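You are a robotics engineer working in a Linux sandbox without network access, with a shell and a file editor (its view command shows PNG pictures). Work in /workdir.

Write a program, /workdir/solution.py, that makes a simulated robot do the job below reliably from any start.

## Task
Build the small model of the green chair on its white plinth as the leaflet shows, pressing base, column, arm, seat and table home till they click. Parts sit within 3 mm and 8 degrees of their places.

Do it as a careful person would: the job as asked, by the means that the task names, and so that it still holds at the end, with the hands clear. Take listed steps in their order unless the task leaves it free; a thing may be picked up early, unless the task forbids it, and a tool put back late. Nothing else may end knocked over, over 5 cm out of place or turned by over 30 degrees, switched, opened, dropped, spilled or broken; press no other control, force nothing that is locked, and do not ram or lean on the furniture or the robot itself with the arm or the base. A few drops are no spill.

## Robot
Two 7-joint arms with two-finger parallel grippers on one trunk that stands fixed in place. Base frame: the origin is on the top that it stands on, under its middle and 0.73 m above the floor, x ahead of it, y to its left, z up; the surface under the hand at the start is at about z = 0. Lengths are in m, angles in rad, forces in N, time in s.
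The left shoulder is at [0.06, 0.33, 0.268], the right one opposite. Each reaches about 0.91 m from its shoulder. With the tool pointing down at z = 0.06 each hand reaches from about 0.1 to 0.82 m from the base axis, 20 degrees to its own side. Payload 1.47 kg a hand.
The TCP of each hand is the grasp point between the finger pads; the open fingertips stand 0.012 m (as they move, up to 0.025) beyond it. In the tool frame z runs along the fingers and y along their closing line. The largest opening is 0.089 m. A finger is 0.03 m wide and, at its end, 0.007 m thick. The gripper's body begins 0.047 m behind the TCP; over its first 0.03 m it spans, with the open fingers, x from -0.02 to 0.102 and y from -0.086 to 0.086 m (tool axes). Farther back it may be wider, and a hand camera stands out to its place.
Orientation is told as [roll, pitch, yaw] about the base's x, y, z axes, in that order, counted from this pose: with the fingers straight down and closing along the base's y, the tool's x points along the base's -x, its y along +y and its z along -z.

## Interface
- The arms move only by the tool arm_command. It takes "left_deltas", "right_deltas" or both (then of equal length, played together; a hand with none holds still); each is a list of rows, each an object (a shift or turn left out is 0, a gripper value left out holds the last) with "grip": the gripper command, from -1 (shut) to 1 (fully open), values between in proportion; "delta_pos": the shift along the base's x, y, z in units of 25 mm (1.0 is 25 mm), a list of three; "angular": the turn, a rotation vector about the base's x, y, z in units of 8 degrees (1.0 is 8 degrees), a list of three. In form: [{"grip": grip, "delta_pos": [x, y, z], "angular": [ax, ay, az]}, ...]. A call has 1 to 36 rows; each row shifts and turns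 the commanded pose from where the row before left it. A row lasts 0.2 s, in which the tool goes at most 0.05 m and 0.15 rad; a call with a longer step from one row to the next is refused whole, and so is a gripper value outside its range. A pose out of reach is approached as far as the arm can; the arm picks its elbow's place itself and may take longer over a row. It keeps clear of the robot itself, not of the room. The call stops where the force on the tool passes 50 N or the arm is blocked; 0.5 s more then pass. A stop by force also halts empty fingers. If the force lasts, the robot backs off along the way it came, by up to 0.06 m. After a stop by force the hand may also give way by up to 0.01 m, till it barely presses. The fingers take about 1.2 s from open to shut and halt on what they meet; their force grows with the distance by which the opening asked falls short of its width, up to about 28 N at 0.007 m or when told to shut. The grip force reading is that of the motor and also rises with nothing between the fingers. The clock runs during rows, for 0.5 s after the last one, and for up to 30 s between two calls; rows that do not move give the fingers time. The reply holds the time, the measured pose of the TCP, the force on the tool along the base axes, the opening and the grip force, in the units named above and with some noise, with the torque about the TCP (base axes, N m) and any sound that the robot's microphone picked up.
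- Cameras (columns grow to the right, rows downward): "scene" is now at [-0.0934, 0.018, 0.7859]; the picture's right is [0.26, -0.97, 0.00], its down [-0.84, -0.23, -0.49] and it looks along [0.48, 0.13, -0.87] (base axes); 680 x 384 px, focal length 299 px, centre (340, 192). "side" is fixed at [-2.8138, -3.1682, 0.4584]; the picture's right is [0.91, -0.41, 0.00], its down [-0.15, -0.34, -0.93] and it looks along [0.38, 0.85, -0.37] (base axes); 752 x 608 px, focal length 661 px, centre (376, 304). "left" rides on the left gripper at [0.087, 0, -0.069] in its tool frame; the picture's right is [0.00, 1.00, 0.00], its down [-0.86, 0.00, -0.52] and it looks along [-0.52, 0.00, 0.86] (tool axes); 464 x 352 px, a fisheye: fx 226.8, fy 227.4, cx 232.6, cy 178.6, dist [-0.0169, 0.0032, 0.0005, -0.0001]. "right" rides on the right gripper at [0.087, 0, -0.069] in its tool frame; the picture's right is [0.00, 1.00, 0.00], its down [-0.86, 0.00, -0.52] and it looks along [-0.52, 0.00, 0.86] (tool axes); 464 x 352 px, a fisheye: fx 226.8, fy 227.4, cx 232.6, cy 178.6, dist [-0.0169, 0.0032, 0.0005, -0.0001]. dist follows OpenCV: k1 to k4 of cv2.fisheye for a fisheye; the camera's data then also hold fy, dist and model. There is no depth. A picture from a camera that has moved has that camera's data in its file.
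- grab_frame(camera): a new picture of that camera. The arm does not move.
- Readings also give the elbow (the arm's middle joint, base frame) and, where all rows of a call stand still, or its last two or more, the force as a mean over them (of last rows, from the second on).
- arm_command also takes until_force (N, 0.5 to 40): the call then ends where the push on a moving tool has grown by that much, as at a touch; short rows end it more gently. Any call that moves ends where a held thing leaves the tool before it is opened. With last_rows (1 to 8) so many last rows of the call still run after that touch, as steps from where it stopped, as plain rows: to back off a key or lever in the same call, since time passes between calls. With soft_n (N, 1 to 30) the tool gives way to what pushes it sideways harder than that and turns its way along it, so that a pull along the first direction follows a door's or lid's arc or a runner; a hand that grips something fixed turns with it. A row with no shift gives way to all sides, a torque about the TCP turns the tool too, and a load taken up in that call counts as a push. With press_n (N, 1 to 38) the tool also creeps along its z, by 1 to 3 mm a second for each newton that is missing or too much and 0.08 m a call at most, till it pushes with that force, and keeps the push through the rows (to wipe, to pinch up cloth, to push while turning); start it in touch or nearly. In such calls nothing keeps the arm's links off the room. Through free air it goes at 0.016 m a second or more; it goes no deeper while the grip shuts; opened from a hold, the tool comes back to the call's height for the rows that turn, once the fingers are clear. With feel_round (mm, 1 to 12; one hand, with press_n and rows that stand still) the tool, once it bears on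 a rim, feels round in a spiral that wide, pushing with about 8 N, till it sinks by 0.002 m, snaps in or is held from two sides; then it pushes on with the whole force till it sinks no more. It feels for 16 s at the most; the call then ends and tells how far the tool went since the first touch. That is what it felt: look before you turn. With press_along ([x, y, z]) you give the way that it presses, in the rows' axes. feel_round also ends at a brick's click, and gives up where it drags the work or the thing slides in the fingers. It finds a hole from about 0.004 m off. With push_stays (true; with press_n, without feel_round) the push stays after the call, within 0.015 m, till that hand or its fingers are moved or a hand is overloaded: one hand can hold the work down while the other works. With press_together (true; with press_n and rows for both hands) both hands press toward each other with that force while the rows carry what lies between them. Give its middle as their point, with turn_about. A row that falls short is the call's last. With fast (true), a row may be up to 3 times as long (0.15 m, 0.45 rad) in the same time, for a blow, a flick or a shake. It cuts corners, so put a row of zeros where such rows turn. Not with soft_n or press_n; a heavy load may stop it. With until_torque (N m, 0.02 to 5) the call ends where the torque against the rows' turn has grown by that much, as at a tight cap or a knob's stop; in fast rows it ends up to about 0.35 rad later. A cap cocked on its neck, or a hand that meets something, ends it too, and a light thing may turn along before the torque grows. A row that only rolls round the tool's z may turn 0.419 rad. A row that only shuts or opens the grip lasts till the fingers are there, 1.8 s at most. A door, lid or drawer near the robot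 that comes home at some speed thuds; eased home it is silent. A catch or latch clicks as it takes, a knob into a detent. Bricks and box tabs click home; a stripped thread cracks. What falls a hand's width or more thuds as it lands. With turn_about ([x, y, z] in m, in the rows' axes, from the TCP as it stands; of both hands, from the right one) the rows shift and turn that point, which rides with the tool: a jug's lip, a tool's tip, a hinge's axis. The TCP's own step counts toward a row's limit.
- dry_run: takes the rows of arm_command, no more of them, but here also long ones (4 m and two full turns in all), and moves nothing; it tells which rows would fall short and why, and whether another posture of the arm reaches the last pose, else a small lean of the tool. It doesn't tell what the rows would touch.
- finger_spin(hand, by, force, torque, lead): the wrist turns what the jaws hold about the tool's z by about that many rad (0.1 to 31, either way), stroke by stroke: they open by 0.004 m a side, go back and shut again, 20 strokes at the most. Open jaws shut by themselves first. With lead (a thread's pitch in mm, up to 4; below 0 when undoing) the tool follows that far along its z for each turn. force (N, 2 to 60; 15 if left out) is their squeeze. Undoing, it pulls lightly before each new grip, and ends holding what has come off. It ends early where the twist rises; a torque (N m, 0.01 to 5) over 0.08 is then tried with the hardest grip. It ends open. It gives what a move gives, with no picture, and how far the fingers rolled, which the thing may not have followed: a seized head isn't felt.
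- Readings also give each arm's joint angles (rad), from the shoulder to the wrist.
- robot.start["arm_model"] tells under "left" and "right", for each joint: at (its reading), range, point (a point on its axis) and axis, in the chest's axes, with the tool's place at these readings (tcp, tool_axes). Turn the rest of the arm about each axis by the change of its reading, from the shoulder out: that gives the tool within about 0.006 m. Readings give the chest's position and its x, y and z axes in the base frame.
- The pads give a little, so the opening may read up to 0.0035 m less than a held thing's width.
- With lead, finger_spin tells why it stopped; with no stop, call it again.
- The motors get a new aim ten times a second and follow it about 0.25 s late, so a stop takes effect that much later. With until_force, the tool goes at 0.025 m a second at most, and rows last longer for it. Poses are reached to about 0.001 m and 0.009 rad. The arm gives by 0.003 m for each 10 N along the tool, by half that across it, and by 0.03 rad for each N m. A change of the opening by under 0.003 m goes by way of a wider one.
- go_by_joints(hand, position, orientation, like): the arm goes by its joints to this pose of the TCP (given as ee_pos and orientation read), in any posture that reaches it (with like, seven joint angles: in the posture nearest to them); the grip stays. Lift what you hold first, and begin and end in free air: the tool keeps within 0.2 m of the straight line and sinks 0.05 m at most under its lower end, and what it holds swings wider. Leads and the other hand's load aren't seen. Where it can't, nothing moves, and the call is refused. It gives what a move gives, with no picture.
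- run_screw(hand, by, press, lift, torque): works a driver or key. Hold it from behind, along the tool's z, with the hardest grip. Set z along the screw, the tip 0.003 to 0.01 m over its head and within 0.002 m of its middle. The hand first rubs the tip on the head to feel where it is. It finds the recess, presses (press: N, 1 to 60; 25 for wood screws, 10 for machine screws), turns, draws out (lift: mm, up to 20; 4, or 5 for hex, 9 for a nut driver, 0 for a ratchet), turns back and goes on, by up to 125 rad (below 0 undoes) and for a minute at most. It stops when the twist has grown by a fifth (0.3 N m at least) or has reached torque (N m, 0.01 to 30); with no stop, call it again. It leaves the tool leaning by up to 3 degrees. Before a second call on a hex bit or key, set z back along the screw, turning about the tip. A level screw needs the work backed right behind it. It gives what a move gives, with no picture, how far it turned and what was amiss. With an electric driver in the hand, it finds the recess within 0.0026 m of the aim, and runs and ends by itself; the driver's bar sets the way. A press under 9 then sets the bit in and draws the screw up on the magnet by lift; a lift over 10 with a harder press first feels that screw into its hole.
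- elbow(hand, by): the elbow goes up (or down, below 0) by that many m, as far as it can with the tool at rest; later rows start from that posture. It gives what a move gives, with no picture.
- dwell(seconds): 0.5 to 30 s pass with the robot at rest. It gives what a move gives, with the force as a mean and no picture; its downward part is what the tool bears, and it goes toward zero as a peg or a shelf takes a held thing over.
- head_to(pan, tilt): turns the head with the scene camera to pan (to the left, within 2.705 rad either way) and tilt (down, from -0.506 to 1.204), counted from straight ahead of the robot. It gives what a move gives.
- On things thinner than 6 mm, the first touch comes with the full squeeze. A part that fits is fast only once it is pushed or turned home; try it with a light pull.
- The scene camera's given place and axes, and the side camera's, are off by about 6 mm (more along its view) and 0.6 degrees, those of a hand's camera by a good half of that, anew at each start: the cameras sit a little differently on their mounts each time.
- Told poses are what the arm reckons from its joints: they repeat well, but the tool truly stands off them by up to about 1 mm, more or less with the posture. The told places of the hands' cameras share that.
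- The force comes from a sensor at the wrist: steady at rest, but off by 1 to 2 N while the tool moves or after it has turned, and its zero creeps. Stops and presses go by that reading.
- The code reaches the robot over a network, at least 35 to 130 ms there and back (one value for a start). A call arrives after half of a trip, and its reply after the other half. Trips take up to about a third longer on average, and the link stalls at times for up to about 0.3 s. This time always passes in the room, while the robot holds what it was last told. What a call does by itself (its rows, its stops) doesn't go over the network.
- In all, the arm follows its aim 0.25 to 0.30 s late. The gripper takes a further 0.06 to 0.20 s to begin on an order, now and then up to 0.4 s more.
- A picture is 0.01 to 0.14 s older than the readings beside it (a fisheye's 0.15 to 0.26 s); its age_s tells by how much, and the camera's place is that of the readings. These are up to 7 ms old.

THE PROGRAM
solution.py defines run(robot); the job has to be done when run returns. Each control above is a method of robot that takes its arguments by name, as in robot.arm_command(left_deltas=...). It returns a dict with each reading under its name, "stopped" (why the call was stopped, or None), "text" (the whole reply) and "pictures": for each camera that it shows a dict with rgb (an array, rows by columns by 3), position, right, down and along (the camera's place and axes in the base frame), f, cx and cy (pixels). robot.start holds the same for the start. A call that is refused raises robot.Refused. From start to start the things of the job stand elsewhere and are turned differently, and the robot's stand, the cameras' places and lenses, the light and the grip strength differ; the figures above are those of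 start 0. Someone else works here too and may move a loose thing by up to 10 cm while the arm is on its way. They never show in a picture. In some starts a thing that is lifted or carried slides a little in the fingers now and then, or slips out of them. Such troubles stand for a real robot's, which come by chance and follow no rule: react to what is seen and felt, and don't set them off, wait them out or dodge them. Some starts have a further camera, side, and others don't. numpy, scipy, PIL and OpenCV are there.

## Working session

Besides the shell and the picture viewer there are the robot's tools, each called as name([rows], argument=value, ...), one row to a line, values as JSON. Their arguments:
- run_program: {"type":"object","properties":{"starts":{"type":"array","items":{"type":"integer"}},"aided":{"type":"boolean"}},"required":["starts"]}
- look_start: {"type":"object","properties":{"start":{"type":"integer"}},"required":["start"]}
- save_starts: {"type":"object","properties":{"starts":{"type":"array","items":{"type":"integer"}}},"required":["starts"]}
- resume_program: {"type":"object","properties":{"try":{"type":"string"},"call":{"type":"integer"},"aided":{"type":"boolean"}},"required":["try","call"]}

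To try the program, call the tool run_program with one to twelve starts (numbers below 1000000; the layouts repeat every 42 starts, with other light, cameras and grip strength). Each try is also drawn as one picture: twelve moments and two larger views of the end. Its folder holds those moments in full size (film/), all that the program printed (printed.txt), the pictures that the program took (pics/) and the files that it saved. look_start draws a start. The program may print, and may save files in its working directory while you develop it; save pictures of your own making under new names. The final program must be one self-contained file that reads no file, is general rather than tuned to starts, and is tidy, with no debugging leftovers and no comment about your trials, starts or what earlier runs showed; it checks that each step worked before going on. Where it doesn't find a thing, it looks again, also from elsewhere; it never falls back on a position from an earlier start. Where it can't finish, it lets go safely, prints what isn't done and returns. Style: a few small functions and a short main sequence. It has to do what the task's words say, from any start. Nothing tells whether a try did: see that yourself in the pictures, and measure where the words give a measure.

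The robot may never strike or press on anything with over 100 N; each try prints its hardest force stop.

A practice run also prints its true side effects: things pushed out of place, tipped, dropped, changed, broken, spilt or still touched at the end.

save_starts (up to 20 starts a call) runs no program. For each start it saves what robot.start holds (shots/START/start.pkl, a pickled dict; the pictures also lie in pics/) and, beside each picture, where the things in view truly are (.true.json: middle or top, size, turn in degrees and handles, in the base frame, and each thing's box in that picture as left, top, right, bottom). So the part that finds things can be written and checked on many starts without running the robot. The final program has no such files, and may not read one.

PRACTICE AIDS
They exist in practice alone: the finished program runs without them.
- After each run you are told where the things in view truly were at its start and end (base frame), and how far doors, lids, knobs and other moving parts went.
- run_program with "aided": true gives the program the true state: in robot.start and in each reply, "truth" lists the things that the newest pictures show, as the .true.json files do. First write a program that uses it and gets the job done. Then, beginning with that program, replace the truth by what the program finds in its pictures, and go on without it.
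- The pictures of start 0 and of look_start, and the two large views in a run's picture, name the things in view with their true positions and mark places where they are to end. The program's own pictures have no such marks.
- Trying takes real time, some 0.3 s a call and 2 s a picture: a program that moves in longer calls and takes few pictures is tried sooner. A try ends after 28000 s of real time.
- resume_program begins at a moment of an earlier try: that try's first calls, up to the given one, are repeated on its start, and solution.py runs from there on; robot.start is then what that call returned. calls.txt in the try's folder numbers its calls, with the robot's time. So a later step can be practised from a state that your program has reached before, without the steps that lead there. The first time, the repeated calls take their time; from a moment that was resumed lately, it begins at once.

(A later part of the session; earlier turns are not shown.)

```bash
cd /workdir && cat src/h_plan.py src/i_look.py
```

```text
# ---------------------------------------------------------------- choosing hand and grasp

# The part's pose, the tool's pose, the arm's posture, how far the fingers open, and by how much the part is left to drop there.
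Station = collections.namedtuple("Station", "cost part tool joints opening drop")
Move = collections.namedtuple("Move", "cost hand grasp take leave")


class Site:
    """The ways in which the hands can take a part at one place, in any of some equal poses, or, given `drops`, leave it."""

    def __init__(self, rooms, part, poses, drops=None, costs=0):
        self.rooms, self.part, self.poses, self.drops = rooms, part, poses, drops or (0,)
        self.holds = np.array([grasp.pose if drops else grasp.first for grasp in part.grasps])
        self.station, tools = functools.cache(self.best_station), poses @ self.holds[:, None]
        self.costs, corners = costs + 2 * (1 + tools[..., 2, 2]), gripper(0).corners
        corners = np.insert(corners[ConvexHull(corners).vertices], 3, 1, axis=1)
        bases = np.concatenate([room.arm.body[:4] for room in rooms.values()])
        ranges = gripper(0.02).tree.query(apply(inv(tools), bases[:, :3]), distance_upper_bound=0.1)[0] - bases[:, 3]
        self.costs += 8 * ramp(ranges.min(-1), SELF_GAP, 0.016)
        for plane in [(0, 0, 1, self.drops[-1]), *rooms["left"].walls]:
            self.costs[(plane @ tools @ corners.T).min(-1) < 0] = np.inf

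    def best_station(self, hand, index):
        room, grasp, options = self.rooms[hand], self.part.grasps[index], []
        for cost, pose in zip(self.costs[index], self.poses):
            for drop, tight in itertools.product(self.drops * bool(np.isfinite(cost)), (0, SPARE / 2)):
                tool, opening = above(pose, drop) @ self.holds[index], grasp.width + SPARE - tight
                if room.hand_gap(tool, opening) > 0.5 * MM and room.hand_gap(tool, grasp.width) > 0.5 * MM:
                    gaps = room.thing_gaps(above(tool, 0.003), opening)
                    crowding = 0.1 * norm(ramp(gaps, ROOM, 0) ** 2) + ramp(gaps.min(initial=1), 0.004, 0)
                    options.append(Station(cost + 150 * (drop + tight) + crowding, pose, tool, None, opening, drop))
                    break
        stations = (station._replace(cost=station.cost + room.strain(joints, room.arm_gap(joints)), joints=joints)
                    for station in sorted(options, key=cheapness) for joints in working_posture(room, station.tool, station.opening))
        return min(itertools.islice(stations, 5), key=cheapness, default=None)


def cheapness(option):
    return option.cost


def working_posture(room, tool, opening):
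    """A posture for a tool's pose from which it can be both drawn back and lifted, if there is one."""
    ends = behind(tool), above(tool)
    for joints in itertools.islice(room.postures(tool, opening, None), 2):
        if all(room.hand_gap((tool + end) / 2, opening) > 0 and list(room.like(end, opening, joints)) for end in ends):
            return [joints]
    return []


def moves(part, source, goal, firm):
    """Ways to bring a part from one site to another in a single grasp, roughly the best first."""
    costs = np.array([grasp.cost if grasp.firm or not firm else np.inf for grasp in part.grasps])
    costs += RANDOM.random(len(costs)) * 0.5 * part.failures
    least = costs + np.min(source.costs, 1) + np.min(goal.costs, 1)
    for index, hand in itertools.product(np.argsort(least)[:np.isfinite(least).sum()], HANDS):
        if part.allows(index) and (take := source.station(hand, index)) and (leave := goal.station(hand, index)):
            yield Move(costs[index] + take.cost + leave.cost, hand, part.grasps[index], take, leave)


def best_move(part, source, goal, firm, count=8):
    return min(itertools.islice(moves(part, source, goal, firm), count), key=cheapness, default=None)


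def rooms_without(rig, *things):
    return {hand: rig.surroundings(hand, things, other_parked=True) for hand in HANDS}


def effort(rig, part, pose, *without):
    """How hard it would be to take a part in some pose, if certain things were not there."""
    site = Site(rooms_without(rig, part, *without), part, turns(pose, part.looks))
    move = best_move(part, site, site, False, 2)
    return move.cost if move else np.inf


def bench_maps(rig, rooms, part):
    """Cells of the bench, how much room there is for a part at each, and the lowest and highest ground near it."""
    low, high = bench_box(rig, 0)
    cells = lattice((*low[:2] - 0.15, 0), (*high[:2] + 0.15, 0), CELL)[:, :, 0]
    holders = [thing for thing in rig.others() if thing.tone == "oak"]
    others = cKDTree(thinned(np.concatenate([thing.points() * (X + Y) for thing in rig.others(part, *holders)]), CELL))
    space = [others.query(cells)[0].clip(0, 0.07), 2 * rig.model.distance(cells + 0.1 * Z), 0.7 * rooms["left"].wall_gap(cells) - 0.014,
             (cells - low - (0.08, -0.01, -1)).min(-1), *[room.sphere_gap(cells) - 0.04 - part.shape.radius for room in rooms.values()]]
    ground = sum(BOARD * MM * (thing.distance(cells + Z * z) < 0) for thing in holders for z in (0.006, 0.018))
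    return cells, np.min(space, 0), ndimage.minimum_filter(ground, 5), ndimage.maximum_filter(ground, 5)


def free_sites(rig, rooms, part):
    """Sites on level ground where a part could be set down, those far from all else first."""
    rests, found = [part.resting(down) for down in (*part.rests, *part.rests, -part.pose[2, :3])], []
    cells, space, lowest, highest = bench_maps(rig, rooms, part)
    for _ in range(120):
        pose = turn(Z * RANDOM.uniform(-np.pi, np.pi)) @ RANDOM.choice(rests)
        points, spots = apply(pose, thinned(part.shape.points, 8 * MM)), RANDOM.choice(np.argwhere(space > 0.008), 1500).T
        under, level = tuple(spots[..., None] + (points[:, :2].T[:, None] / CELL).round().astype(int)), highest[tuple(spots)][:, None]
        even = (highest[under] <= level + np.maximum(points[:, 2] - 0.008, 0)) & ((lowest[under] == level) | (points[:, 2] > 0.012))
        places, margins = cells[tuple(spots)] + Z * level, (space[under] * even * (level <= BOARD * MM)).min(1)
        best = np.argmax((margins > 0.008) * (1 + margins - 0.15 * norm(places - places[0])))
        found += [(margins[best], shift(places[best]) @ pose)] * bool(margins[best] > 0.008)
    for margin, pose in sorted(found, key=lambda row: -row[0]):
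        yield Site(rooms, part, turns(pose, part.looks), (0, 2 * MM, 4 * MM), 0.04 / margin)


def plan(rig, part, aside=False):
    """The next move for a part and whether it ends in the model; else it leads to a site that allows a better grasp."""
    def passable(move):
        room, load = rooms[move.hand], apply(inv(move.grasp.pose), thinned(part.shape.points, 8 * MM))
        ends = [next(room.like(above(end.tool), end.opening, end.joints)) for end in (move.take, move.leave)]
        return room.route(*ends, move.grasp.width, load) is not None

    rooms, astray = rooms_without(rig, part), np.arange(part.looks) % (part.looks // part.folds) > 0
    source, options = Site(rooms, part, turns(part.pose, part.looks), costs=1.5 * astray), []
    goal = Site(rooms, part, turns(part.target, part.folds), (0,) if part.clicks else tuple(np.arange(-2 * MM, part.depth / 2, 2 * MM)))
    direct = [] if aside else [move for move in [best_move(part, source, goal, True)] if move and passable(move)]
    for site in [] if direct and direct[0].cost < 4 else free_sites(rig, rooms, part):
        if move := best_move(part, source, site, False, 2):
            there = Site(rooms, part, site.poses)
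            onward = best_move(part, there if aside else goal, there, True, 2)
            options.append(move._replace(cost=move.cost + (onward.cost + 3 if onward else 40) - 2 * site.poses[0, 2, 2]))
        if sum((5 / max(option.cost, 5)) ** 1.5 + 0.1 * len(direct) for option in options) >= 4:
            break
    move = next(filter(passable, sorted(options + direct, key=cheapness)[:6]), None)
    return move, any(move is other for other in direct)


def drags(rig, part, easy):
    """Ways to slide a part with the shut fingertips till it is easy to take: hand, tool's pose, posture and motion."""
    def motion(share):
        return shift(spot + share * length * heading) @ turn(Z * share * angle) @ shift(-spot)

    points, rooms = part.points(), rooms_without(rig, part)
    feet = points[points[:, 2] < points[:, 2].min() + 0.015]
    spot = points[np.argmax(points[:, 2] - 2 * norm((points - feet.mean(0))[:, :2]))]
    touches = sorted(pinches(spot / MM, -Z, Y, 0, (0, 15, 30, 45), [0], [0, -15], fan(180, 30)),
                     key=lambda touch: touch.pose[2, 2] + 0.01 * touch.cost)
    gaps = {other: -0.005 * (other.distance(points).min() < 0.005) for other in rig.others(part)}
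    for length, angle, heading in itertools.product((0.03, 0.05, 0.08, 0.12), (0, 1, -1)[:1 + 2 * (part.looks == 1)],
                                                    turns(np.eye(4), 12)[:, :3, 0]):
        swept = apply(np.array([motion(share) for share in (0.25, 0.5, 0.75, 1)]), points)
        if (rooms["left"].wall_gap(swept).min() > -0.005 and all(other.distance(swept).min() > gap for other, gap in gaps.items())
                and effort(rig, part, motion(0.8) @ part.pose) < easy):
            for touch, (hand, room) in itertools.product(touches, rooms.items()):
                yield from ((hand, touch.pose, joints, motion(1)) for joints in working_posture(room, touch.pose, 0)
                            for halfway in room.like(motion(0.5) @ touch.pose, 0, joints)
                            if list(room.like(motion(1) @ touch.pose, 0, halfway)))


# ---------------------------------------------------------------- looking

SURE = 0.55
LOW, STEEP = (15, 55), (66, 82)  # degrees over the horizon from which things are looked at


def viewpoints(rig, thing, distance, heights, taken, blinds):
    """Tool poses that show a thing well, from directions unlike those of the views taken so far."""
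    middle, points = thing.middle(), apply(thing.pose, probes(thing.shape)[:30])
    azimuth, height = RANDOM.uniform(0, 2 * np.pi, 70), RANDOM.uniform(*heights, 70) * DEG
    ways = np.column_stack([np.cos(azimuth) * np.cos(height), np.sin(azimuth) * np.cos(height), np.sin(height)])
    eyes, worth = middle + ways * distance * RANDOM.uniform(1, 2, (70, 1)), []
    blinds = [other for other in rig.others(thing) + blinds if other.distance(middle[None]) < distance]
    for eye, way in zip(eyes, ways):
        free = [other.shape.depth(eye, unit(points - eye), other.pose) > norm(points - eye) - 0.004 for other in blinds]
        unlike = min([1] + [norm(np.cross(way, unit(view.eye - middle))) for view in taken])
        worth.append(ramp(np.all(free, 0).mean(), 0.25, 1) ** 2 * unlike * (eye[0] > 0.05) / norm(eye - middle))
    return (looking(eyes[k], middle, roll) for k in np.argsort(worth)[::-1] if worth[k] for roll in (0, 0.6, -0.6))


def look(rig, thing, count, distance=0.0, heights=LOW, taken=()):
    """Add views of a thing from several sides, taken by a hand that holds nothing."""
    views, distance = list(taken), max(distance, 0.11 + 1.4 * thing.shape.radius)
    blinds = [Thing("hand", gripper(rig.opening(hand)), None, rig.pose(hand)) for hand in rig.loads]
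    hands = sorted(set(HANDS) - set(rig.loads), key=lambda hand: abs(norm(rig.arms[hand].points[0] - thing.middle()) - 0.55))
    for _ in range(count):
        for hand in hands:
            if rig.travel(hand, viewpoints(rig, thing, distance, heights, views, blinds)):
                views.append(rig.picture(hand))
                break
    return views


def scan(rig, middle):
    """Views of the whole bench, from high above and from all sides."""
    views, phase = [], RANDOM.uniform(180, 220)
    for hand, sides in (("right", (-0.3, -0.1)), ("left", (0.08, 0.26))):
        home = rig.arms[hand].points[0] + (0.3, 0, 0.1)
        for k in range(10):
            target = middle + (-0.11, sides[k % 2], 0)
            eye = target + turn(Z * (phase + 36 * k) * DEG)[:3, 0] * (0.22, 0.12, 0.28)[k % 3] + 0.36 * Z
            if rig.travel(hand, (looking(eye + (home - eye) * pull, target, roll)
                                 for pull in (0, 0.2, 0.4, 0.6) for roll in (0, 0.6, -0.6))):
                views.append(rig.picture(hand))
        rig.park(hand)
    return views


def bench_box(rig, top):
    return np.array([0.04, rig.things[0].pose[1, 3] - 0.45, -CELL]), np.r_[rig.walls[:2, 3], top]


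def survey(rig):
    """Find the walls, the plinth, the fixtures and the parts. Till then the hands stay high and near their start."""
    views = [rig.view(hand, rig.robot.start["pictures"][hand]) for hand in HANDS]
    ceiling, leftmost = [0, 0, 1, -0.18], max(rig.arms["left"].points[0, 1] + 0.15, rig.pose("left")[1, 3] + 0.09)
    rig.walls = np.array([[-1, 0, 0, 0.64], [0, -1, 0, leftmost], ceiling])
    rig.park(*HANDS)
    views += [rig.picture(hand) for hand in HANDS]
    rig.walls[1] = find_walls(views)[1]
    plinth = Thing("plinth", plinth_shape(), "white")
    views += scan(rig, find_fixture(plinth, views, (0.1, -0.5), rig.walls[:2, 3], [])[0][:3, 3])
    for camera in rig.cameras.values():
        calibrate(camera, views)
    rig.walls = find_walls(views)
    plinth.pose = find_fixture(plinth, views, (0.1, -0.5), rig.walls[:, 3], [])[0]
    rig.things.append(plinth)
    low, high = bench_box(rig, 0)
    for thing in fixtures():
        thing.pose, score = find_fixture(thing, views, low, high - 0.03 * X, rig.things)
        log(thing.name, score, thing.pose)
        rig.things.append(thing)
    rig.things += kit()
    find_parts(rig, views)
    rig.things.append(Thing("unseen", Shape([box((200, 750), (-300, -20), (0, 190))], spacing=15), None, shift(Y * low[1])))
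    rig.model = Thing("model", Shape([box((-300, 125), (-125, 140), (0, 240))]), None, plinth.pose)
    log("plinth", plinth.pose, rig.walls[:, 3])
    plinth.pose = fit(plinth, plinth.pose, look(rig, plinth, 4), rig.others(plinth), (3, 2, 2), LEVEL)
    log("plinth", plinth.pose)


def named(rig, name):
    return next(thing for thing in rig.things if thing.name == name)


def loose_parts(rig):
    return [thing for thing in rig.things if isinstance(thing, Part) and thing not in rig.built.values()]


def find_parts(rig, views):
    """Find all loose parts anew, the large ones first."""
    parts = loose_parts(rig)
    for part in parts:
        part.pose = None
    for size, top in ((0.08, 0.154), (0.02, 0.104), (0, 0.104)):
        low, high = bench_box(rig, top)
        if size == 0.02 and not any(thing.name == "clutter" for thing in rig.things):
            rig.things += find_clutter(views, low - 0.12 * Y, high - 0.1, rig.others())
        search = Search(views, low, high, rig.others(), rig.walls)
        while parts and parts[0].shape.radius > size:
            part = parts.pop(0)
            part.pose, part.sure = search.find(part)
            if part.pose is not None:
                search.exclude(part, 0.005)
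                search.known.append(part)


def search_round(rig, part, views, reach):
    middle, reach = part.middle(), part.shape.radius + reach
    low, high = np.r_[middle[:2] - reach, -CELL], middle + np.multiply(reach, (1, 1, 1.3))
    pose, part.sure = Search(views, low, high, rig.others(part), rig.walls).find(part) if len(views) > 1 else (None, 0)
    part.pose = pose if part.sure > 0.3 else part.pose
    return part.sure


def locate(rig, part):
    """Measure from close by how a part lies. If it is not there, look round about, and then over the whole bench."""
    for enough in (SURE, 0.7 * SURE) * (part.pose is not None and part.failures % 4 < 3):
        if search_round(rig, part, look(rig, part, int(part.name == "castor"), 0, STEEP, look(rig, part, 3)), 0.02) > enough:
            return
        if enough == SURE and part.sure < 0.7 * SURE:
            search_round(rig, part, look(rig, part, 5, 0.3, (35, 70)), 0.15)
    find_parts(rig, scan(rig, rig.things[0].pose[:3, 3]))
    raise Failed(f"the {part.name} is nowhere to be seen")
```

```bash
cd /workdir && cat src/j_job.py src/g_robot.py
```

```text
# ---------------------------------------------------------------- taking and placing

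def approach(rig, hand, pose, start):
    """Go the last stretch to a pose, slowly at its end; tells whether the hand met something."""
    near = pose + (start - pose) * min(1, 0.012 / norm((start - pose)[:3, 3]))
    return rig.slide(hand, near, 0.005, until_force=5) or rig.slide(hand, pose, 0.0015, until_force=4)


def release(rig, hand, station):
    rig.loads.pop(hand, None)
    rig.grip(hand, max(station.opening, rig.opening(hand) + SPARE / 2), rest=8)
    rig.slide(hand, behind(rig.aim[hand]), until_force=10)


def take(rig, part, move):
    hand, grasp, tool = move.hand, move.grasp, move.take.tool
    rig.park(*HANDS)
    rig.grip(hand, move.take.opening)
    if not rig.travel(hand, [behind(tool)], move.take.joints):
        raise Failed(f"there is no way to the {part.name}")
    views, others = [rig.picture(hand)], rig.others(part)
    still_there = agreement(part, fit(part, part.pose, views, others, (4, 2), (MM, 1e-6)), views, others)
    log("pregrasp", still_there, vs_truth(rig, part))
    if still_there < 0.3:
        raise Failed(f"the {part.name} has moved")
    if approach(rig, hand, tool, behind(tool)) and distance(rig.pose(hand), tool) > 3 * MM:
        log("met at", inv(tool) @ rig.pose(hand))
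        rig.slide(hand, behind(tool))
        raise Failed(f"something is in the way to the {part.name}")
    if grasp.propped:
        rig.nudge(hand, -Z * 0.005, 0.5 * MM, until_force=1.5)
    width = rig.grip(hand, 0)
    log("width", width, grasp.width)
    if not max(grasp.width - 10 * MM, 1.5 * MM) < width < grasp.width + 1.5 * MM:
        release(rig, hand, move.take)
        raise Failed(f"the fingers did not close on the {part.name} as they should")
    rig.loads[hand], part.pose = (part, grasp.pose @ inv(tool) @ rig.aim[hand]), tool @ inv(grasp.pose)
    if rig.nudge(hand, Z * (LIFT - part.points()[:, 2].min(initial=0)), until_force=12):
        release(rig, hand, move.take)
        raise Failed(f"the {part.name} does not come free")


def measure_grasp(rig, hand, further):
    """See how the part lies in the fingers, with the hand's own camera and in some further views from the other."""
    views = look(rig, rig.loads[hand][0], further, taken=[rig.picture(hand)])
    part, grasp = rig.loads[hand]
    tool, others = rig.aim[hand], rig.others(part)
    doubt, best = (0.003, 0.5 * MM, 0.0015, 0.02, 0.1, 0.01), -1
    for shake in [0] + [2] * 19:
        pose = fit(part, tool @ inv(grasp), views, others, (12, 8, 5, 3, 2, 2), doubt, tool[:3, :3], shake)
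        if (sure := agreement(part, pose, views, others)) > best + 0.1:
            part.pose, best = pose, sure
        if best > SURE:
            break
    log("in hand", agreement(part, tool @ inv(grasp), views, others), agreement(part, part.pose, views, others), grasp @ inv(tool) @ part.pose)
    log("   vs truth", vs_truth(rig, part), "parent", *[(fit(p, p.pose, views, rig.others(p), (3, 2), (MM, 1e-6)) - p.pose)[:3, 3] / MM for p in [part.parent] if p])
    rig.loads[hand] = part, inv(part.pose) @ tool
    return rig.loads[hand][1]


def press_home(rig, hand, part, tool, drop):
    """Press a part down, harder each time, feeling for its hole while it stands high; tells whether it is home."""
    def height():
        return (rig.pose(hand) - tool)[2, 3]

    for force in (3, 5, 8) if part.clicks else (2,):
        feel = {"feel_round": 4} if height() > 2.5 * MM + max(drop, 0) and not rig.clicks else {}
        if (force == 3 or rig.clicks < 1) if part.clicks else feel:
            rig.call("arm_command", **{hand + "_deltas": [{}] * 8}, press_n=force, press_along=[0, 0, -1], **feel)
            rig.aim[hand] = rig.pose(hand)
            log("pressed", force, feel, (rig.pose(hand) - tool)[:3, 3] / MM, rig.force(hand), rig.reading["stopped"])
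    return rig.clicks > 0 if part.clicks else height() < 3.7 * MM + max(drop, 0)


def leave(rig, part, move, final):
    hand, station, depth = move.hand, move.leave, part.depth * final
    if not rig.travel(hand, [above(station.tool)], station.joints):
        raise Failed(f"there is no way to carry the {part.name}")
    for _ in range(3):
        tool, rig.clicks = station.part @ measure_grasp(rig, hand, 2 * final), 0
        if not rig.slide(hand, above(tool, max(depth, station.drop) + 0.004), 0.005, until_force=5):
            rig.slide(hand, above(tool, -1.5 * MM), MM, until_force=3)
        log("lowered", (rig.pose(hand) - tool)[:3, 3] / MM, rig.force(hand))
        if not final or press_home(rig, hand, part, tool, station.drop):
            return release(rig, hand, station)
        rig.nudge(hand, Z * (above(tool) - rig.aim[hand])[2, 3])
    raise Failed(f"the {part.name} does not go into its place")


def put_back(rig, move):
    """Lower what the hand still holds where it came from, or else straight down, and let it go."""
    if move.hand in rig.loads:
        rig.park(OTHER[move.hand])
        rig.travel(move.hand, [above(move.take.tool)], move.take.joints)
        rig.nudge(move.hand, -Z * rig.loads[move.hand][0].points()[:, 2].min(), 0.003, until_force=3)
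        release(rig, move.hand, move.take)


def sits(part):
    """Whether a part is within 3 mm and 8 degrees of its place."""
    angle = norm(rotvec(inv(part.pose) @ turns(part.target, part.looks if part.looks < ROUND else 180))).min()
    log("sits?", part.name, (part.pose - part.target)[:3, 3] / MM, angle / DEG)
    return norm((part.pose - part.target)[:3, 3]) < 3 * MM and angle < 8 * DEG


def check(rig, part, views):
    """Whether views show a part in its place."""
    if part.name == "castor":
        return stem_stands(part.target, views)
    others = rig.others(part)
    part.pose = fit(part, part.pose, views, others, doubt=(0.004, 0.02))
    part.sure = agreement(part, part.pose, views, others)
    log("check", part.sure, vs_truth(rig, part))
    return sits(part) and part.sure > 0.3


def inspect(rig, part):
    """Look whether a part is in its place, and look again if it seems not to be."""
    return any(len(views := look(rig, part, count, heights=STEEP if part.name == "castor" else LOW)) and check(rig, part, views)
               for count in ((1, 2) if part.name == "castor" else (2, 4)))


# ---------------------------------------------------------------- the job

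def carry(rig, part, aside=False):
    """Find a part and bring it into the model, or a step nearer to that, or out of the way; tells whether it is in."""
    rig.park(*HANDS)
    locate(rig, part)
    hardness = effort(rig, part, part.pose)
    move, final = plan(rig, part, aside) if hardness < np.inf else (None, False)
    if move is None:
        return make_room(rig, part, min(hardness - 2, 9))
    log("move", part.name, final, move.cost, move.hand, "take", move.take.cost, lean(move.take.tool), "leave", move.leave.cost, lean(move.leave.tool), move.leave.drop, move.grasp.pose, move.leave.part)
    try:
        take(rig, part, move)
        leave(rig, part, move, final)
    finally:
        put_back(rig, move)
    part.pose = move.leave.part
    if aside:
        locate(rig, part)
    elif final and not inspect(rig, part):
        if not part.clicks:
            raise Failed(f"the {part.name} does not stay in its place")
        print(f"The {part.name} has clicked, but it is not seen in its place.")
    return final


def make_room(rig, part, easy):
    """Make a part easy to take: set aside the neighbour that is in the way, or else slide the part."""
    near = [other for other in rig.others(part) if other in loose_parts(rig) and gap_from_above(part.points(), other) < 0.1]
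    for other in sorted(near, key=lambda other: gap_from_above(part.points(), other)):
        if effort(rig, part, part.pose, other) < easy and effort(rig, other, other.pose) < np.inf:
            return carry(rig, other, aside=True)
    for hand, tool, joints, motion in itertools.islice(drags(rig, part, easy), 5):
        rig.park(*HANDS)
        rig.grip(hand, 0)
        if rig.travel(hand, [above(tool)], joints):
            rig.slide(hand, above(tool, -0.004), 0.002, until_force=2)
            rig.slide(hand, motion @ rig.aim[hand], 0.002, press_n=3, press_along=[0, 0, -1])
            rig.nudge(hand, Z * LIFT)
            part.pose = motion @ part.pose
            log("dragged", hand, tool, motion @ tool)
            rig.park(hand)
            return locate(rig, part)
    raise Failed(f"no hand can grasp the {part.name}")


def gap_from_above(points, other):
    return cKDTree(points[:, :2]).query(other.points()[:, :2])[0].min()


def in_the_way(rig, part):
    """The loose parts that lie on the plinth, and those that the table is going to hide from the hands."""
    top = apply(rig.things[0].pose, lattice((-0.102, -0.1, 0), (0.094, 0.1, 0), CELL).reshape(-1, 3))
    for other in loose_parts(rig):
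        if other.pose is not None and (other is not part or part.name == "castor") and other.failures < 3:
            hidden = part.name == "table" and gap_from_above(apply(part.target, part.shape.points), other) < 0.09
            if gap_from_above(top, other) < CELL or hidden and rig.model.distance(other.points()).min() < 0:
                yield other


def build_in(rig, step):
    name, parent, place = step
    target = rig.things[0].pose.copy()
    target[:3, 3] = apply(named(rig, parent).pose, np.multiply([place], MM))
    for _ in range(20):
        part = max((part for part in loose_parts(rig) if part.name == name), key=lambda part: part.sure - 0.2 * part.failures)
        part.target, part.parent = target, named(rig, parent)
        blocker = next(in_the_way(rig, part), None)
        try:
            if carry(rig, blocker or part, aside=bool(blocker)):
                rig.built[step] = part
                return
        except Failed as reason:
            log("FAILED", reason)
            (blocker or part).failures += 1
            if part.failures > MAXFAIL or rig.bumps > 3:
                raise
    raise Failed(f"the {name} does not sit in its place")


def build(rig, steps):
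    for step in steps:
        if step not in rig.built:
            build_in(rig, step)


def review(rig, names):
    """Look whether parts that merely stand in the model have stayed in their places."""
    rig.park(*HANDS)
    rig.built = {step: part for step, part in rig.built.items() if part.name not in names or inspect(rig, part)}


def run(robot):
    rig = Rig(robot)
    try:
        survey(rig)
        build(rig, STEPS[:6])
        review(rig, ["sign", "castor"])
        build(rig, STEPS)
        review(rig, ["sign", "tablet", "bottle"])
        build(rig, STEPS)
    except Failed as reason:
        print(f"Stopped, as {reason}. Not built in:", ", ".join(step[0] for step in STEPS if step not in rig.built))
    with contextlib.suppress(Failed):
        rig.park(*HANDS)


# ---------------------------------------------------------------- the robot

class Rig:
    """The robot, with its newest readings and with what it knows of the room."""

    def __init__(self, robot):
        self.robot, self.reading, self.clicks = robot, robot.start, 0
        chest = np.array(robot.start["chest position"])
        self.arms = {hand: Arm(robot.start["arm_model"][hand], chest) for hand in HANDS}
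        self.cameras = {hand: Camera(robot.start["pictures"][hand]) for hand in HANDS}
        self.aim = {hand: self.pose(hand) for hand in HANDS}
        self.things, self.built, self.loads, self.parked = [], {}, {}, {}
        self.walls, self.model, self.moved, self.bumps = None, None, "right", 0

    def call(self, control, **arguments):
        self.reading = getattr(self.robot, control)(**arguments)
        heard = str(self.reading.get("heard"))
        self.clicks += heard.count("snap") - heard.count("pop")
        for hand, (part, grasp) in list(self.loads.items()):
            part.pose = self.pose(hand) @ inv(grasp)
            if self.opening(hand) < 1.5 * MM:
                del self.loads[hand]
                part.pose, part.sure = shift(-Z * part.points()[:, 2].min()) @ part.pose, 0
                raise Failed(f"the {part.name} slipped out of the fingers")
        return self.reading["stopped"]

    def pose(self, hand):
        pose = shift(self.reading[hand + "_ee_pos"])
        pose[:3, :3] = Rotation.from_euler("xyz", self.reading[hand + "_orientation"]).as_matrix() * [-1, 1, -1]
        return pose

    def joints(self, hand):
        return np.array(self.reading[hand + "_joint angles"])

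    def opening(self, hand):
        return self.reading[hand + "_grip_width"]

    def force(self, hand):
        return np.array(self.reading[hand + "_contact_force"])

    def others(self, *without):
        return [thing for thing in self.things if thing not in without and thing.pose is not None]

    def surroundings(self, hand, without=(), other_parked=False):
        """What is in a hand's way."""
        other, arm = OTHER[hand], self.arms[OTHER[hand]]
        joints = self.parked[other] if other_parked and other in self.parked else self.joints(other)
        points = [thing.points() for thing in self.others(*without, *self.loads.get(hand, [])[:1])]
        points.append(apply(arm.pose(joints), gripper(self.opening(other)).points))
        return Surroundings(self.arms[hand], self.walls, np.concatenate(points), np.r_[MAST, arm.spheres(joints)])

    def load_points(self, hand):
        if hand not in self.loads:
            return np.zeros((0, 3))
        thing, grasp = self.loads[hand]
        return apply(inv(grasp), thinned(thing.shape.points, 8 * MM))

    def travel(self, hand, poses, like=None):
        """Go through free air to the first of some poses to which there is a way; tells whether there was one."""
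        room, opening = self.surroundings(hand), self.opening(hand)
        goals = (goal for pose in poses for goal in itertools.islice(
            room.postures(pose, opening, self.joints(hand), True) if like is None else room.like(pose, opening, like), 1))
        for goal in itertools.islice(goals, 5):
            for _ in range(3):
                route = room.route(self.joints(hand), goal, opening, self.load_points(hand))
                if route is None:
                    log("no route", hand, self.joints(hand), goal)
                    break
                if all(self.swing(hand, joints) for joints in route):
                    return True
                room.spheres = room.spheres + [0, 0, 0, 0.01]
        return False

    def swing(self, hand, goal):
        """One straight stretch in joint space, halved if it is long or bows out. Where that is refused, rows go part of it."""
        start, self.moved = self.joints(hand), hand
        places = self.arms[hand].pose(np.linspace(start, goal, 9))[:, :3, 3]
        bow = norm(places - np.linspace(places[0], places[-1], 9)).max()
        if bow > 0.12 or places[:, 2].min() < places[[0, -1], 2].min() - 0.03 or hand in self.loads and norm(goal - start) > 1.2:
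            return self.swing(hand, (start + goal) / 2) and self.swing(hand, goal)
        for share in np.linspace(0, 1, int(norm(goal - start) / 0.4) + 2)[1:]:
            if self.take_posture(hand, goal):
                break
            if self.slide(hand, self.arms[hand].pose(start + (goal - start) * share)):
                return False
        if self.reading["stopped"]:
            self.bumps += 1
            self.walls[:2, 3] -= 0.015
            self.take_posture(hand, start)
            raise Failed("an arm met something on its way")
        return abs(np.diff(self.arms[hand].spheres([goal, self.joints(hand)]), axis=0)).max() < 0.03

    def take_posture(self, hand, joints):
        pose = self.arms[hand].pose(joints)
        orientation = Rotation.from_matrix(pose[:3, :3] * [-1, 1, -1]).as_euler("xyz")
        try:
            self.move(hand, pose, "go_by_joints", {"hand": hand, "position": pose[:3, 3].tolist(),
                                                   "orientation": orientation.tolist(), "like": joints.tolist()})
        except self.robot.Refused:
            log("refused", hand, self.joints(hand), joints, str(__import__("sys").exc_info()[1])[-120:])
            return False
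        return True

    def move(self, hand, pose, control, arguments):
        try:
            self.call(control, **arguments)
        finally:
            self.aim[hand] = self.pose(hand) if self.reading["stopped"] or distance(self.pose(hand), pose) > 3 * MM else pose

    def slide(self, hand, pose, step=0.015, **limits):
        """Go to a pose in a straight line; tells whether something stopped the hand."""
        way, swing = (pose - self.aim[hand])[:3, 3], rotvec(pose @ inv(self.aim[hand]))
        count = int(np.clip(np.ceil(max(norm(way) / step, norm(swing) / 0.1)), 1, 36))
        row = {"delta_pos": (way / count / 0.025).tolist(), "angular": (swing / count / (8 * DEG)).tolist()}
        self.move(hand, pose, "arm_command", {hand + "_deltas": [row] * count, **limits})
        return self.aim[hand] is not pose

    def nudge(self, hand, way, step=0.015, **limits):
        return self.slide(hand, shift(way) @ self.aim[hand], step, **limits)

    def grip(self, hand, opening, rest=0):
        self.call("arm_command", **{hand + "_deltas": [{"grip": float(np.clip(opening / WIDE * 2 - 1, -1, 1))}] + [{}] * rest})
        return self.opening(hand)

    def view(self, hand, picture):
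        view, other = View(picture, self.cameras[hand]), OTHER[hand]
        own = self.arms[hand].spheres(self.joints(hand))[self.arms[hand].link < 5]
        view.mask_robot([(gripper(self.opening(h)), self.pose(h)) for h in HANDS],
                        np.r_[MAST, own, self.arms[other].spheres(self.joints(other))])
        return view

    def picture(self, hand):
        """A view from a hand at rest, which also tells where exactly the hand has come to stand."""
        self.call("dwell", seconds=0.5)
        view = self.view(hand, self.robot.grab_frame(camera=hand)["pictures"][hand])
        self.aim[hand] = shift((view.told @ inv(CAMERA) - self.pose(hand))[:3, 3] / 2) @ self.pose(hand)
        return view

    def park(self, *hands):
        """Hold hands open and high in front of their shoulders, with their cameras looking down."""
        for hand in sorted(hands, key=lambda hand: hand != self.moved) * 2:
            pose = pointing_down(self.arms[hand].points[0] + (0.36, -0.03, 0.26), np.pi, 20 * DEG)
            if abs(self.pose(hand) - pose).max() < 0.02 or self.travel(hand, [pose], self.parked.get(hand)):
                self.parked.setdefault(hand, self.joints(hand))
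                if self.opening(hand) < 0.08 and hand not in self.loads:
                    self.grip(hand, WIDE)
```

```bash
cd /workdir && cat src/c_view.py dev.py
```

```text
# ---------------------------------------------------------------- pictures

CAMERA = tool_pose((0.0866, 0, -0.069), (-0.5175, 0, 0.8557), (-0.8557, 0, -0.5175))
PIXEL = 1 / 227


def looking(eye, target, roll=0.0):
    """The tool's pose that shows a target to its camera, a little to the side away from the fingers."""
    return tool_pose(eye, target - eye, Z) @ turn(Z * roll) @ turn(X * -0.12) @ inv(CAMERA)


def ramp(values, zero, one):
    return np.clip((values - zero) / (one - zero), 0, 1)


def tones(rgb):
    """How well colours (white balanced, the bench's brightness being 1) match each named tone."""
    light = np.log(rgb + 0.06)
    red, blue, light = light[..., 0] - light[..., 1], light[..., 2] - light[..., 1], light[..., 1]
    warmth = red - blue
    match = {"green": ramp(-blue - 1.9 * np.maximum(red, -0.05), 0.15, 0.45),
             "red": ramp(red - 0.5 * abs(blue), 0.15, 0.4), "blue": ramp(warmth + np.maximum(red, 0) * 3, -0.08, -0.28)}
    rest = 1 - np.maximum.reduce(list(match.values()))
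    match["dark"] = rest * ramp(light + 3 * np.maximum(warmth, 0.05), 0.75, -0.15)
    match["black"] = match["dark"] * ramp(light, -0.15, -0.5)
    match["white"] = rest * ramp(warmth, 0.26, 0.12) * ramp(light, -0.3, 0.2)
    match["wood"] = (rest - match["dark"]) * ramp(warmth, 0.14, 0.28)
    match["grey"] = rest - match["wood"]
    match["oak"] = rest * ramp(warmth + 0.1 * light, 0.32, 0.52)
    return match


def sample(image, pixels):
    flat = np.resize(pixels.astype(np.float32), (pixels.size // 2000 + 1, 1000, 2))
    values = cv2.remap(image, flat, None, cv2.INTER_LINEAR).reshape((-1,) + image.shape[2:])
    return values[:pixels.size // 2].reshape(pixels.shape[:-1] + image.shape[2:])


class Camera:
    """How a hand's camera sits on its mount, and its colour cast. The open, dark grey pads give a first measure."""

    def __init__(self, picture):
        self.mount, self.white = np.eye(4), np.full(3, np.median(picture["rgb"]), np.float32)
        view = View(picture, self)
        view.told = CAMERA
        pad = box((-15.4, 13.5), (44.9, 53), (-26, 11.5))
        pads = Thing("pads", Shape([pad, pad * [1, -1, 1]]), "dark")
        error = fit(pads, np.eye(4), [view], reaches=(16, 12, 7, 4, 2, 2), doubt=(0.01, 1e-5))
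        self.mount = inv(CAMERA) @ inv(error) @ CAMERA
        faces = box(np.arange(-8, 8), (-45, 45), np.arange(-18, 4)) * MM
        self.white = sample(picture["rgb"], view.project(faces)).mean(0) * [2.3, 2.35, 2.3]

    def balanced(self, rgb):
        """A picture without colour cast, in which the bench's brightness is 1."""
        rgb = cv2.GaussianBlur((rgb / self.white).astype(np.float32), (0, 0), 0.6)
        wood = (abs(rgb[..., 0] / (rgb[..., 2] + 0.01) - 1.7) < 0.4) & (rgb[..., 1] > 0.2)
        return rgb / np.percentile(rgb[wood, 1], 60) if wood.mean() > 0.05 else rgb


class View:
    """A picture of a hand's fisheye camera. `clear` marks where it shows nothing of the robot; `free` is how far."""

    def __init__(self, picture, camera):
        self.camera, self.told = camera, tool_pose(picture["position"], picture["along"], picture["down"])
        self.focal, self.centre = np.array([picture["f"], picture["fy"]]), np.array([picture["cx"], picture["cy"]])
        self.bend = [*picture["dist"][::-1], 1]
        self.grey, self.rgb = cv2.cvtColor(picture["rgb"], cv2.COLOR_RGB2GRAY), camera.balanced(picture["rgb"])
        self.clear = cv2.circle(np.zeros(self.grey.shape, np.float32), self.centre.astype(int), 226, 1, -1)
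        self.free = 9 * self.clear

    @property
    def pose(self):
        return self.told @ self.camera.mount

    @property
    def eye(self):
        return self.pose[:3, 3]

    def project(self, points):
        local = apply(inv(self.pose), points)
        radius = np.hypot(local[..., 0], local[..., 1]) + 1e-12
        angle = np.arctan2(radius, local[..., 2])
        scale = angle * np.polyval(self.bend, np.minimum(angle, 1.5) ** 2) / radius
        return local[..., :2] * scale[..., None] * self.focal + self.centre

    def shows(self, points):
        return sample(self.clear, self.project(np.atleast_2d(points))).mean()

    def rays(self, pixels):
        """Directions in the camera's own frame."""
        flat = (pixels - self.centre) / self.focal
        angle = norm(flat)
        for _ in range(4):
            angle = norm(flat) / np.polyval(self.bend, angle ** 2)
        return np.concatenate([unit(flat) * np.sin(angle)[..., None], np.cos(angle)[..., None]], -1)

    def pixel_rays(self):
        """Directions in the base frame through every other pixel."""
        return self.rays(np.mgrid[:self.grey.shape[1]:2, :self.grey.shape[0]:2].T + 0.5) @ self.pose[:3, :3].T

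    def mask_robot(self, grippers, spheres):
        rays, centres = self.pixel_rays(), spheres[:, :3] - self.eye
        rims = np.sqrt(np.maximum(dot(centres, centres) - spheres[:, 3] ** 2, 0)).astype(np.float32)
        free = np.where(rays @ centres.T > rims, rims, 9).min(-1)
        for shape, pose in grippers:
            free *= np.isinf(shape.depth(self.eye, rays.reshape(-1, 3), pose)).reshape(free.shape)
        self.free = self.clear * cv2.erode(free.repeat(2, 0).repeat(2, 1), np.ones((3, 3)), borderValue=0)
        self.clear = (self.free == 9).astype(np.float32)


def matched_corners(views):
    """Rows of (view, other view) and the two rays of each feature that is seen in both."""
    sift, found, pairs, rays = cv2.SIFT_create(contrastThreshold=0.015, enable_precise_upscale=True), [], [], []
    for view in views:
        keys, codes = sift.detectAndCompute(view.grey, cv2.erode(view.clear.astype(np.uint8), np.ones((9, 9))))
        found.append((view.rays(np.array([key.pt for key in keys])), np.sqrt(codes / codes.sum(1, keepdims=True))))
    for (i, (rays1, codes1)), (j, (rays2, codes2)) in itertools.combinations(enumerate(found), 2):
        unlike = np.sqrt(np.maximum(1 - codes1 @ codes2.T, 0))
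        best, (first, second) = unlike.argmin(1), np.sort(unlike)[:, :2].T
        sure = (first < 0.75 * second) & (unlike.argmin(0)[best] == np.arange(len(best)))
        if norm(views[i].eye - views[j].eye) > 0.02:
            pairs += [(i, j)] * sure.sum()
            rays += zip(rays1[sure], rays2[best[sure]])
    return np.array(pairs), np.array(rays)


def calibrate(camera, views):
    """Find how a camera sits on its mount: rays to one feature from two places have to meet."""
    views = [view for view in views if view.camera is camera]
    told, (pairs, rays) = np.array([view.told for view in views]), matched_corners(views)

    def misses(error):
        poses = (told @ shift(error[:3] * MM) @ turn(error[3:] * PIXEL))[pairs]
        a, b = (poses[..., :3, :3] @ rays[..., None])[..., 0].transpose(1, 0, 2)
        base = poses[:, 0, :3, 3] - poses[:, 1, :3, 3]
        miss = dot(np.cross(base, a), b) / np.hypot(norm(np.cross(base, a)), norm(np.cross(base, b)))
        return np.r_[miss / PIXEL, error * 0.03]

    error = np.zeros(6)
    for scale in (3, 1, 0.3):
        error = least_squares(misses, error, loss="cauchy", f_scale=scale).x
    camera.mount = shift(error[:3] * MM) @ turn(error[3:] * PIXEL)


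# ---------------------------------------------------------------- fitting outlines

FREE, LEVEL = (0.02, 0.5), (0.01, 0.01, 1e-6, 1e-6, 1e-6, 0.02)


def outline_errors(thing, pose, view, reach, others):
    """Points of a thing's outline, their outward directions, how far out the picture's edge lies, and how clearly."""
    points, out = thing.shape.outline(apply(inv(pose), view.eye[None])[0], PIXEL)
    points, out = apply(pose, points), out @ pose[:3, :3].T
    pixels, ranges = view.project(points), norm(points - view.eye)
    across = view.project(points + out * PIXEL * ranges[:, None]) - pixels
    shown = sample(view.free, pixels[:, None] + across[:, None] * [[-2], [2]]).min(1, initial=9) > ranges
    for other in others:
        shown &= other.shape.depth(view.eye, unit(points - view.eye), other.pose) > ranges - 0.004
    steps = np.arange(-reach - 2, reach + 2.1, 0.5)
    colours = sample(view.rgb, pixels[shown, None] + across[shown, None] * steps[:, None])
    tone, inner = tones(colours)[thing.tone], np.arange(3, len(steps) - 3)
    contrast = norm(colours[:, inner + 1] - colours[:, inner - 1])
    fall = np.maximum(tone[:, inner - 3] - tone[:, inner + 3], 0)
    strength = np.minimum(contrast / (norm(colours[:, inner]) + 0.3) * 8, 1.5) * (fall + 0.15 * tone[:, inner - 3])
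    before, peak, after = contrast[:, :-2], contrast[:, 1:-1], contrast[:, 2:]
    strength = strength[:, 1:-1] * (peak >= before) * (peak > after)
    offset = steps[4:-4] + 0.25 * (after - before) / np.maximum(2 * peak - before - after, 1e-6)
    best = np.arange(len(tone)), (strength / (1 + (steps[4:-4] / reach) ** 2)).argmax(1)
    return points[shown], out[shown], np.clip(offset[best], -reach, reach), ramp(strength[best], 0.03, 0.35)


def fit(thing, pose, views, others=(), reaches=(7, 5, 3, 2, 2), doubt=FREE, axes=np.eye(3), shake=0):
    """Move a pose till the outline lies on the edges in the pictures. `doubt` (m, rad) is how far it may be off.

    The search begins `shake` times as far off. Each picture's own place is taken to be a little off too.
    """
    def stepped(step):
        return shift(thing.middle(pose) + step[:3]) @ turn(step[3:]) @ shift(-thing.middle(pose)) @ pose

    axes, doubt = np.kron(np.eye(2), axes), np.repeat(doubt, 6 // len(doubt))
    moved = axes @ RANDOM.normal(0, shake * doubt)
    pose = stepped(moved)
    for reach in reaches:
        middle, stiffness = thing.middle(pose), axes / doubt ** 2 @ axes.T
        pull = -stiffness @ moved
        for view in views:
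            points, out, errors, clarity = outline_errors(thing, pose, view, reach, others)
            rates = np.c_[out, np.cross(points - middle, out)] / (PIXEL * norm(points - view.eye))[:, None]
            weights = clarity / (1 + (errors / (0.4 * reach)) ** 2)
            own, sight = rates.T * weights @ rates, unit(middle - view.eye)
            play = np.linalg.inv(np.eye(3) * (0.5 * MM) ** 2 + np.outer(sight, sight) * (6 * MM) ** 2)
            share = np.eye(6) - own[:, :3] @ np.linalg.solve(own[:3, :3] + play, np.eye(3, 6))
            stiffness, pull = stiffness + share @ own, pull + share @ (rates.T * weights @ errors)
        step = np.linalg.solve(stiffness, pull)
        pose, moved = stepped(step), moved + step
    return pose


def agreement(thing, pose, views, others=()):
    """The share of the outline that lies on edges in the pictures."""
    found = [outline_errors(thing, pose, view, 2, others)[2:] for view in views]
    errors, clarity = np.concatenate(found, axis=1)
    return (clarity * ramp(abs(errors), 2, 0.7)).sum() / (len(errors) + 5)




# ---------------------------------------------------------------- development aids (stripped from the final file)
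import pickle, time, os
cv2.setNumThreads(1)
_T0=time.time(); _LOG=open('log.txt','w'); _SHOTS=open('shots.pkl','wb'); _N=[0,0]; _CALLS=open('moves.txt','w')
def _f(x):
    if isinstance(x,np.ndarray) and x.shape==(4,4): return '<%s %s>'%(np.round(x[:3,3]*1e3,1).tolist(),np.round(rotvec(x)/DEG,1).tolist())
    if isinstance(x,np.ndarray): return str(np.round(x,3).tolist())
    if isinstance(x,(float,np.floating)): return '%.4g'%x
    return str(x)
def log(*a): print('[%4.0f c%d p%d]'%(time.time()-_T0,*_N),*map(_f,a),file=_LOG,flush=True)
_call,_view=Rig.call,Rig.view
def _dcall(s,control,**k):
    q0=s.joints(k['hand']) if control=='go_by_joints' else None
    _N[0]+=1; r=_call(s,control,**k)
    if q0 is not None and abs(s.joints(k['hand'])-k['like']).max()>.4: log('POSTURE OFF',k['hand'],q0,np.array(k['like']),s.joints(k['hand']))
    if r and 'until_force' not in k and 'press_n' not in k: log('STOPPED',control,r)
    h=k.get('hand') or ('left' if 'left_deltas' in k else 'right'); print(_N[0],control,h,_f(s.pose(h)),_f(s.force(h)),'w%.1f'%(s.opening(h)*1e3),{x:y for x,y in k.items() if x in('until_force','press_n','feel_round')},r or '',file=_CALLS,flush=True)
    if s.reading.get('heard'): log('heard',s.reading['heard'])
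    return r
def _dview(s,hand,picture):
    pickle.dump(dict(hand=hand,pic=picture,truth=_TR[0],read={k:v for k,v in s.reading.items() if k not in('pictures','truth')}),_SHOTS); _SHOTS.flush()
    v=_view(s,hand,picture); v.n=_N[1]; _N[1]+=1; s.truth=_TR[0] or []; return v
Rig.call,Rig.view=_dcall,_dview
_TR=[None]
class _Proxy:
    def __init__(s,r): s.r=r
    def __getattr__(s,k): return getattr(s.r,k)
    def grab_frame(s,camera):
        r=s.r.grab_frame(camera=camera); _N[0]+=1; _TR[0]=r.get('truth'); return r
_build,_survey=build_in,survey
def _state(rig): return dict(things=rig.things,cameras=rig.cameras,walls=rig.walls,parked=rig.parked,model=rig.model)
class _P(pickle.Pickler):
    def persistent_id(s,o): return o.__name__ if isinstance(o,type) and globals().get(o.__name__) is o and o.__name__ in('Thing','Part','Shape','Camera','Grasp','View') else None
class _U(pickle.Unpickler):
    def persistent_load(s,n): return globals()[n]
_STEP=[0]
def build_in(rig,*a):
    k=STEPS.index(a[0])
    log('=== STEP',k,a[0][0],'cpu',time.process_time()); _P(open(f'state{k}.pkl','wb')).dump([(t.name,t.pose,t.shape if t.tone is None else None,{x:getattr(t,x) for x in('sure','target') if hasattr(t,x)}|{'step':[STEPS.index(s) for s,p in rig.built.items() if p is t]}) for t in rig.things]+[{x:y for x,y in _state(rig).items() if x!='things'}])
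    if k>=UNTIL: raise Failed('dev stop')
    return _build(rig,*a)
def restore(rig,run,k):
    *T,d=_U(open(f'/workdir/runs/{run}/state{k}.pkl','rb')).load(); rig.__dict__.update(d)
    fresh=[Thing("plinth", plinth_shape(), "white")]+fixtures()+kit(); rig.things=[]
    for name,pose,shape,extra in T:
        t=Thing(name,shape,None) if shape else fresh.pop([f.name for f in fresh].index(name)); t.pose=pose; t.__dict__.update(extra); rig.things.append(t); rig.built.update({STEPS[k]:t for k in t.step})
def survey(rig):
    if not RESUME: return _survey(rig)
    restore(rig,*RESUME)
if RESUME:
    def _init(s,robot,_i=Rig.__init__):
        st=robot.start; s0=pickle.load(open('/workdir/shots/0/start.pkl','rb'))
        if 'left_ee_pos' not in st: st.update(robot.dwell(seconds=.5))
        st['pictures']=s0['pictures']; st.setdefault('arm_model',s0['arm_model']); st.setdefault('chest position',s0['chest position']); _i(s,robot)
    Rig.__init__=_init
_run=run
def run(robot):
    try: _run(_Proxy(robot))
    except Exception:
        import traceback; log(traceback.format_exc()); print(traceback.format_exc()[-600:])
    log('END cpu',time.process_time())
def lean(T): return '%d°'%round(np.arccos(np.clip(-T[2,2],-1,1))/DEG)
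def vs_truth(rig,part):
    c=[t for t in rig.truth if t['name'].endswith(part.name)]
    if not c: return '-'
    c=min(c,key=lambda c:norm(c['centre']-part.middle())); P=min(turns(part.pose,part.folds),key=lambda P:norm(c['centre']-part.middle(P)))
    return '%s t%d/%d'%(np.round((part.middle(P)-c['centre'])*1e3,1).tolist(),np.arccos(np.clip(P[2,2],-1,1))/DEG,c.get('tilt',0))
MAXFAIL=5
```

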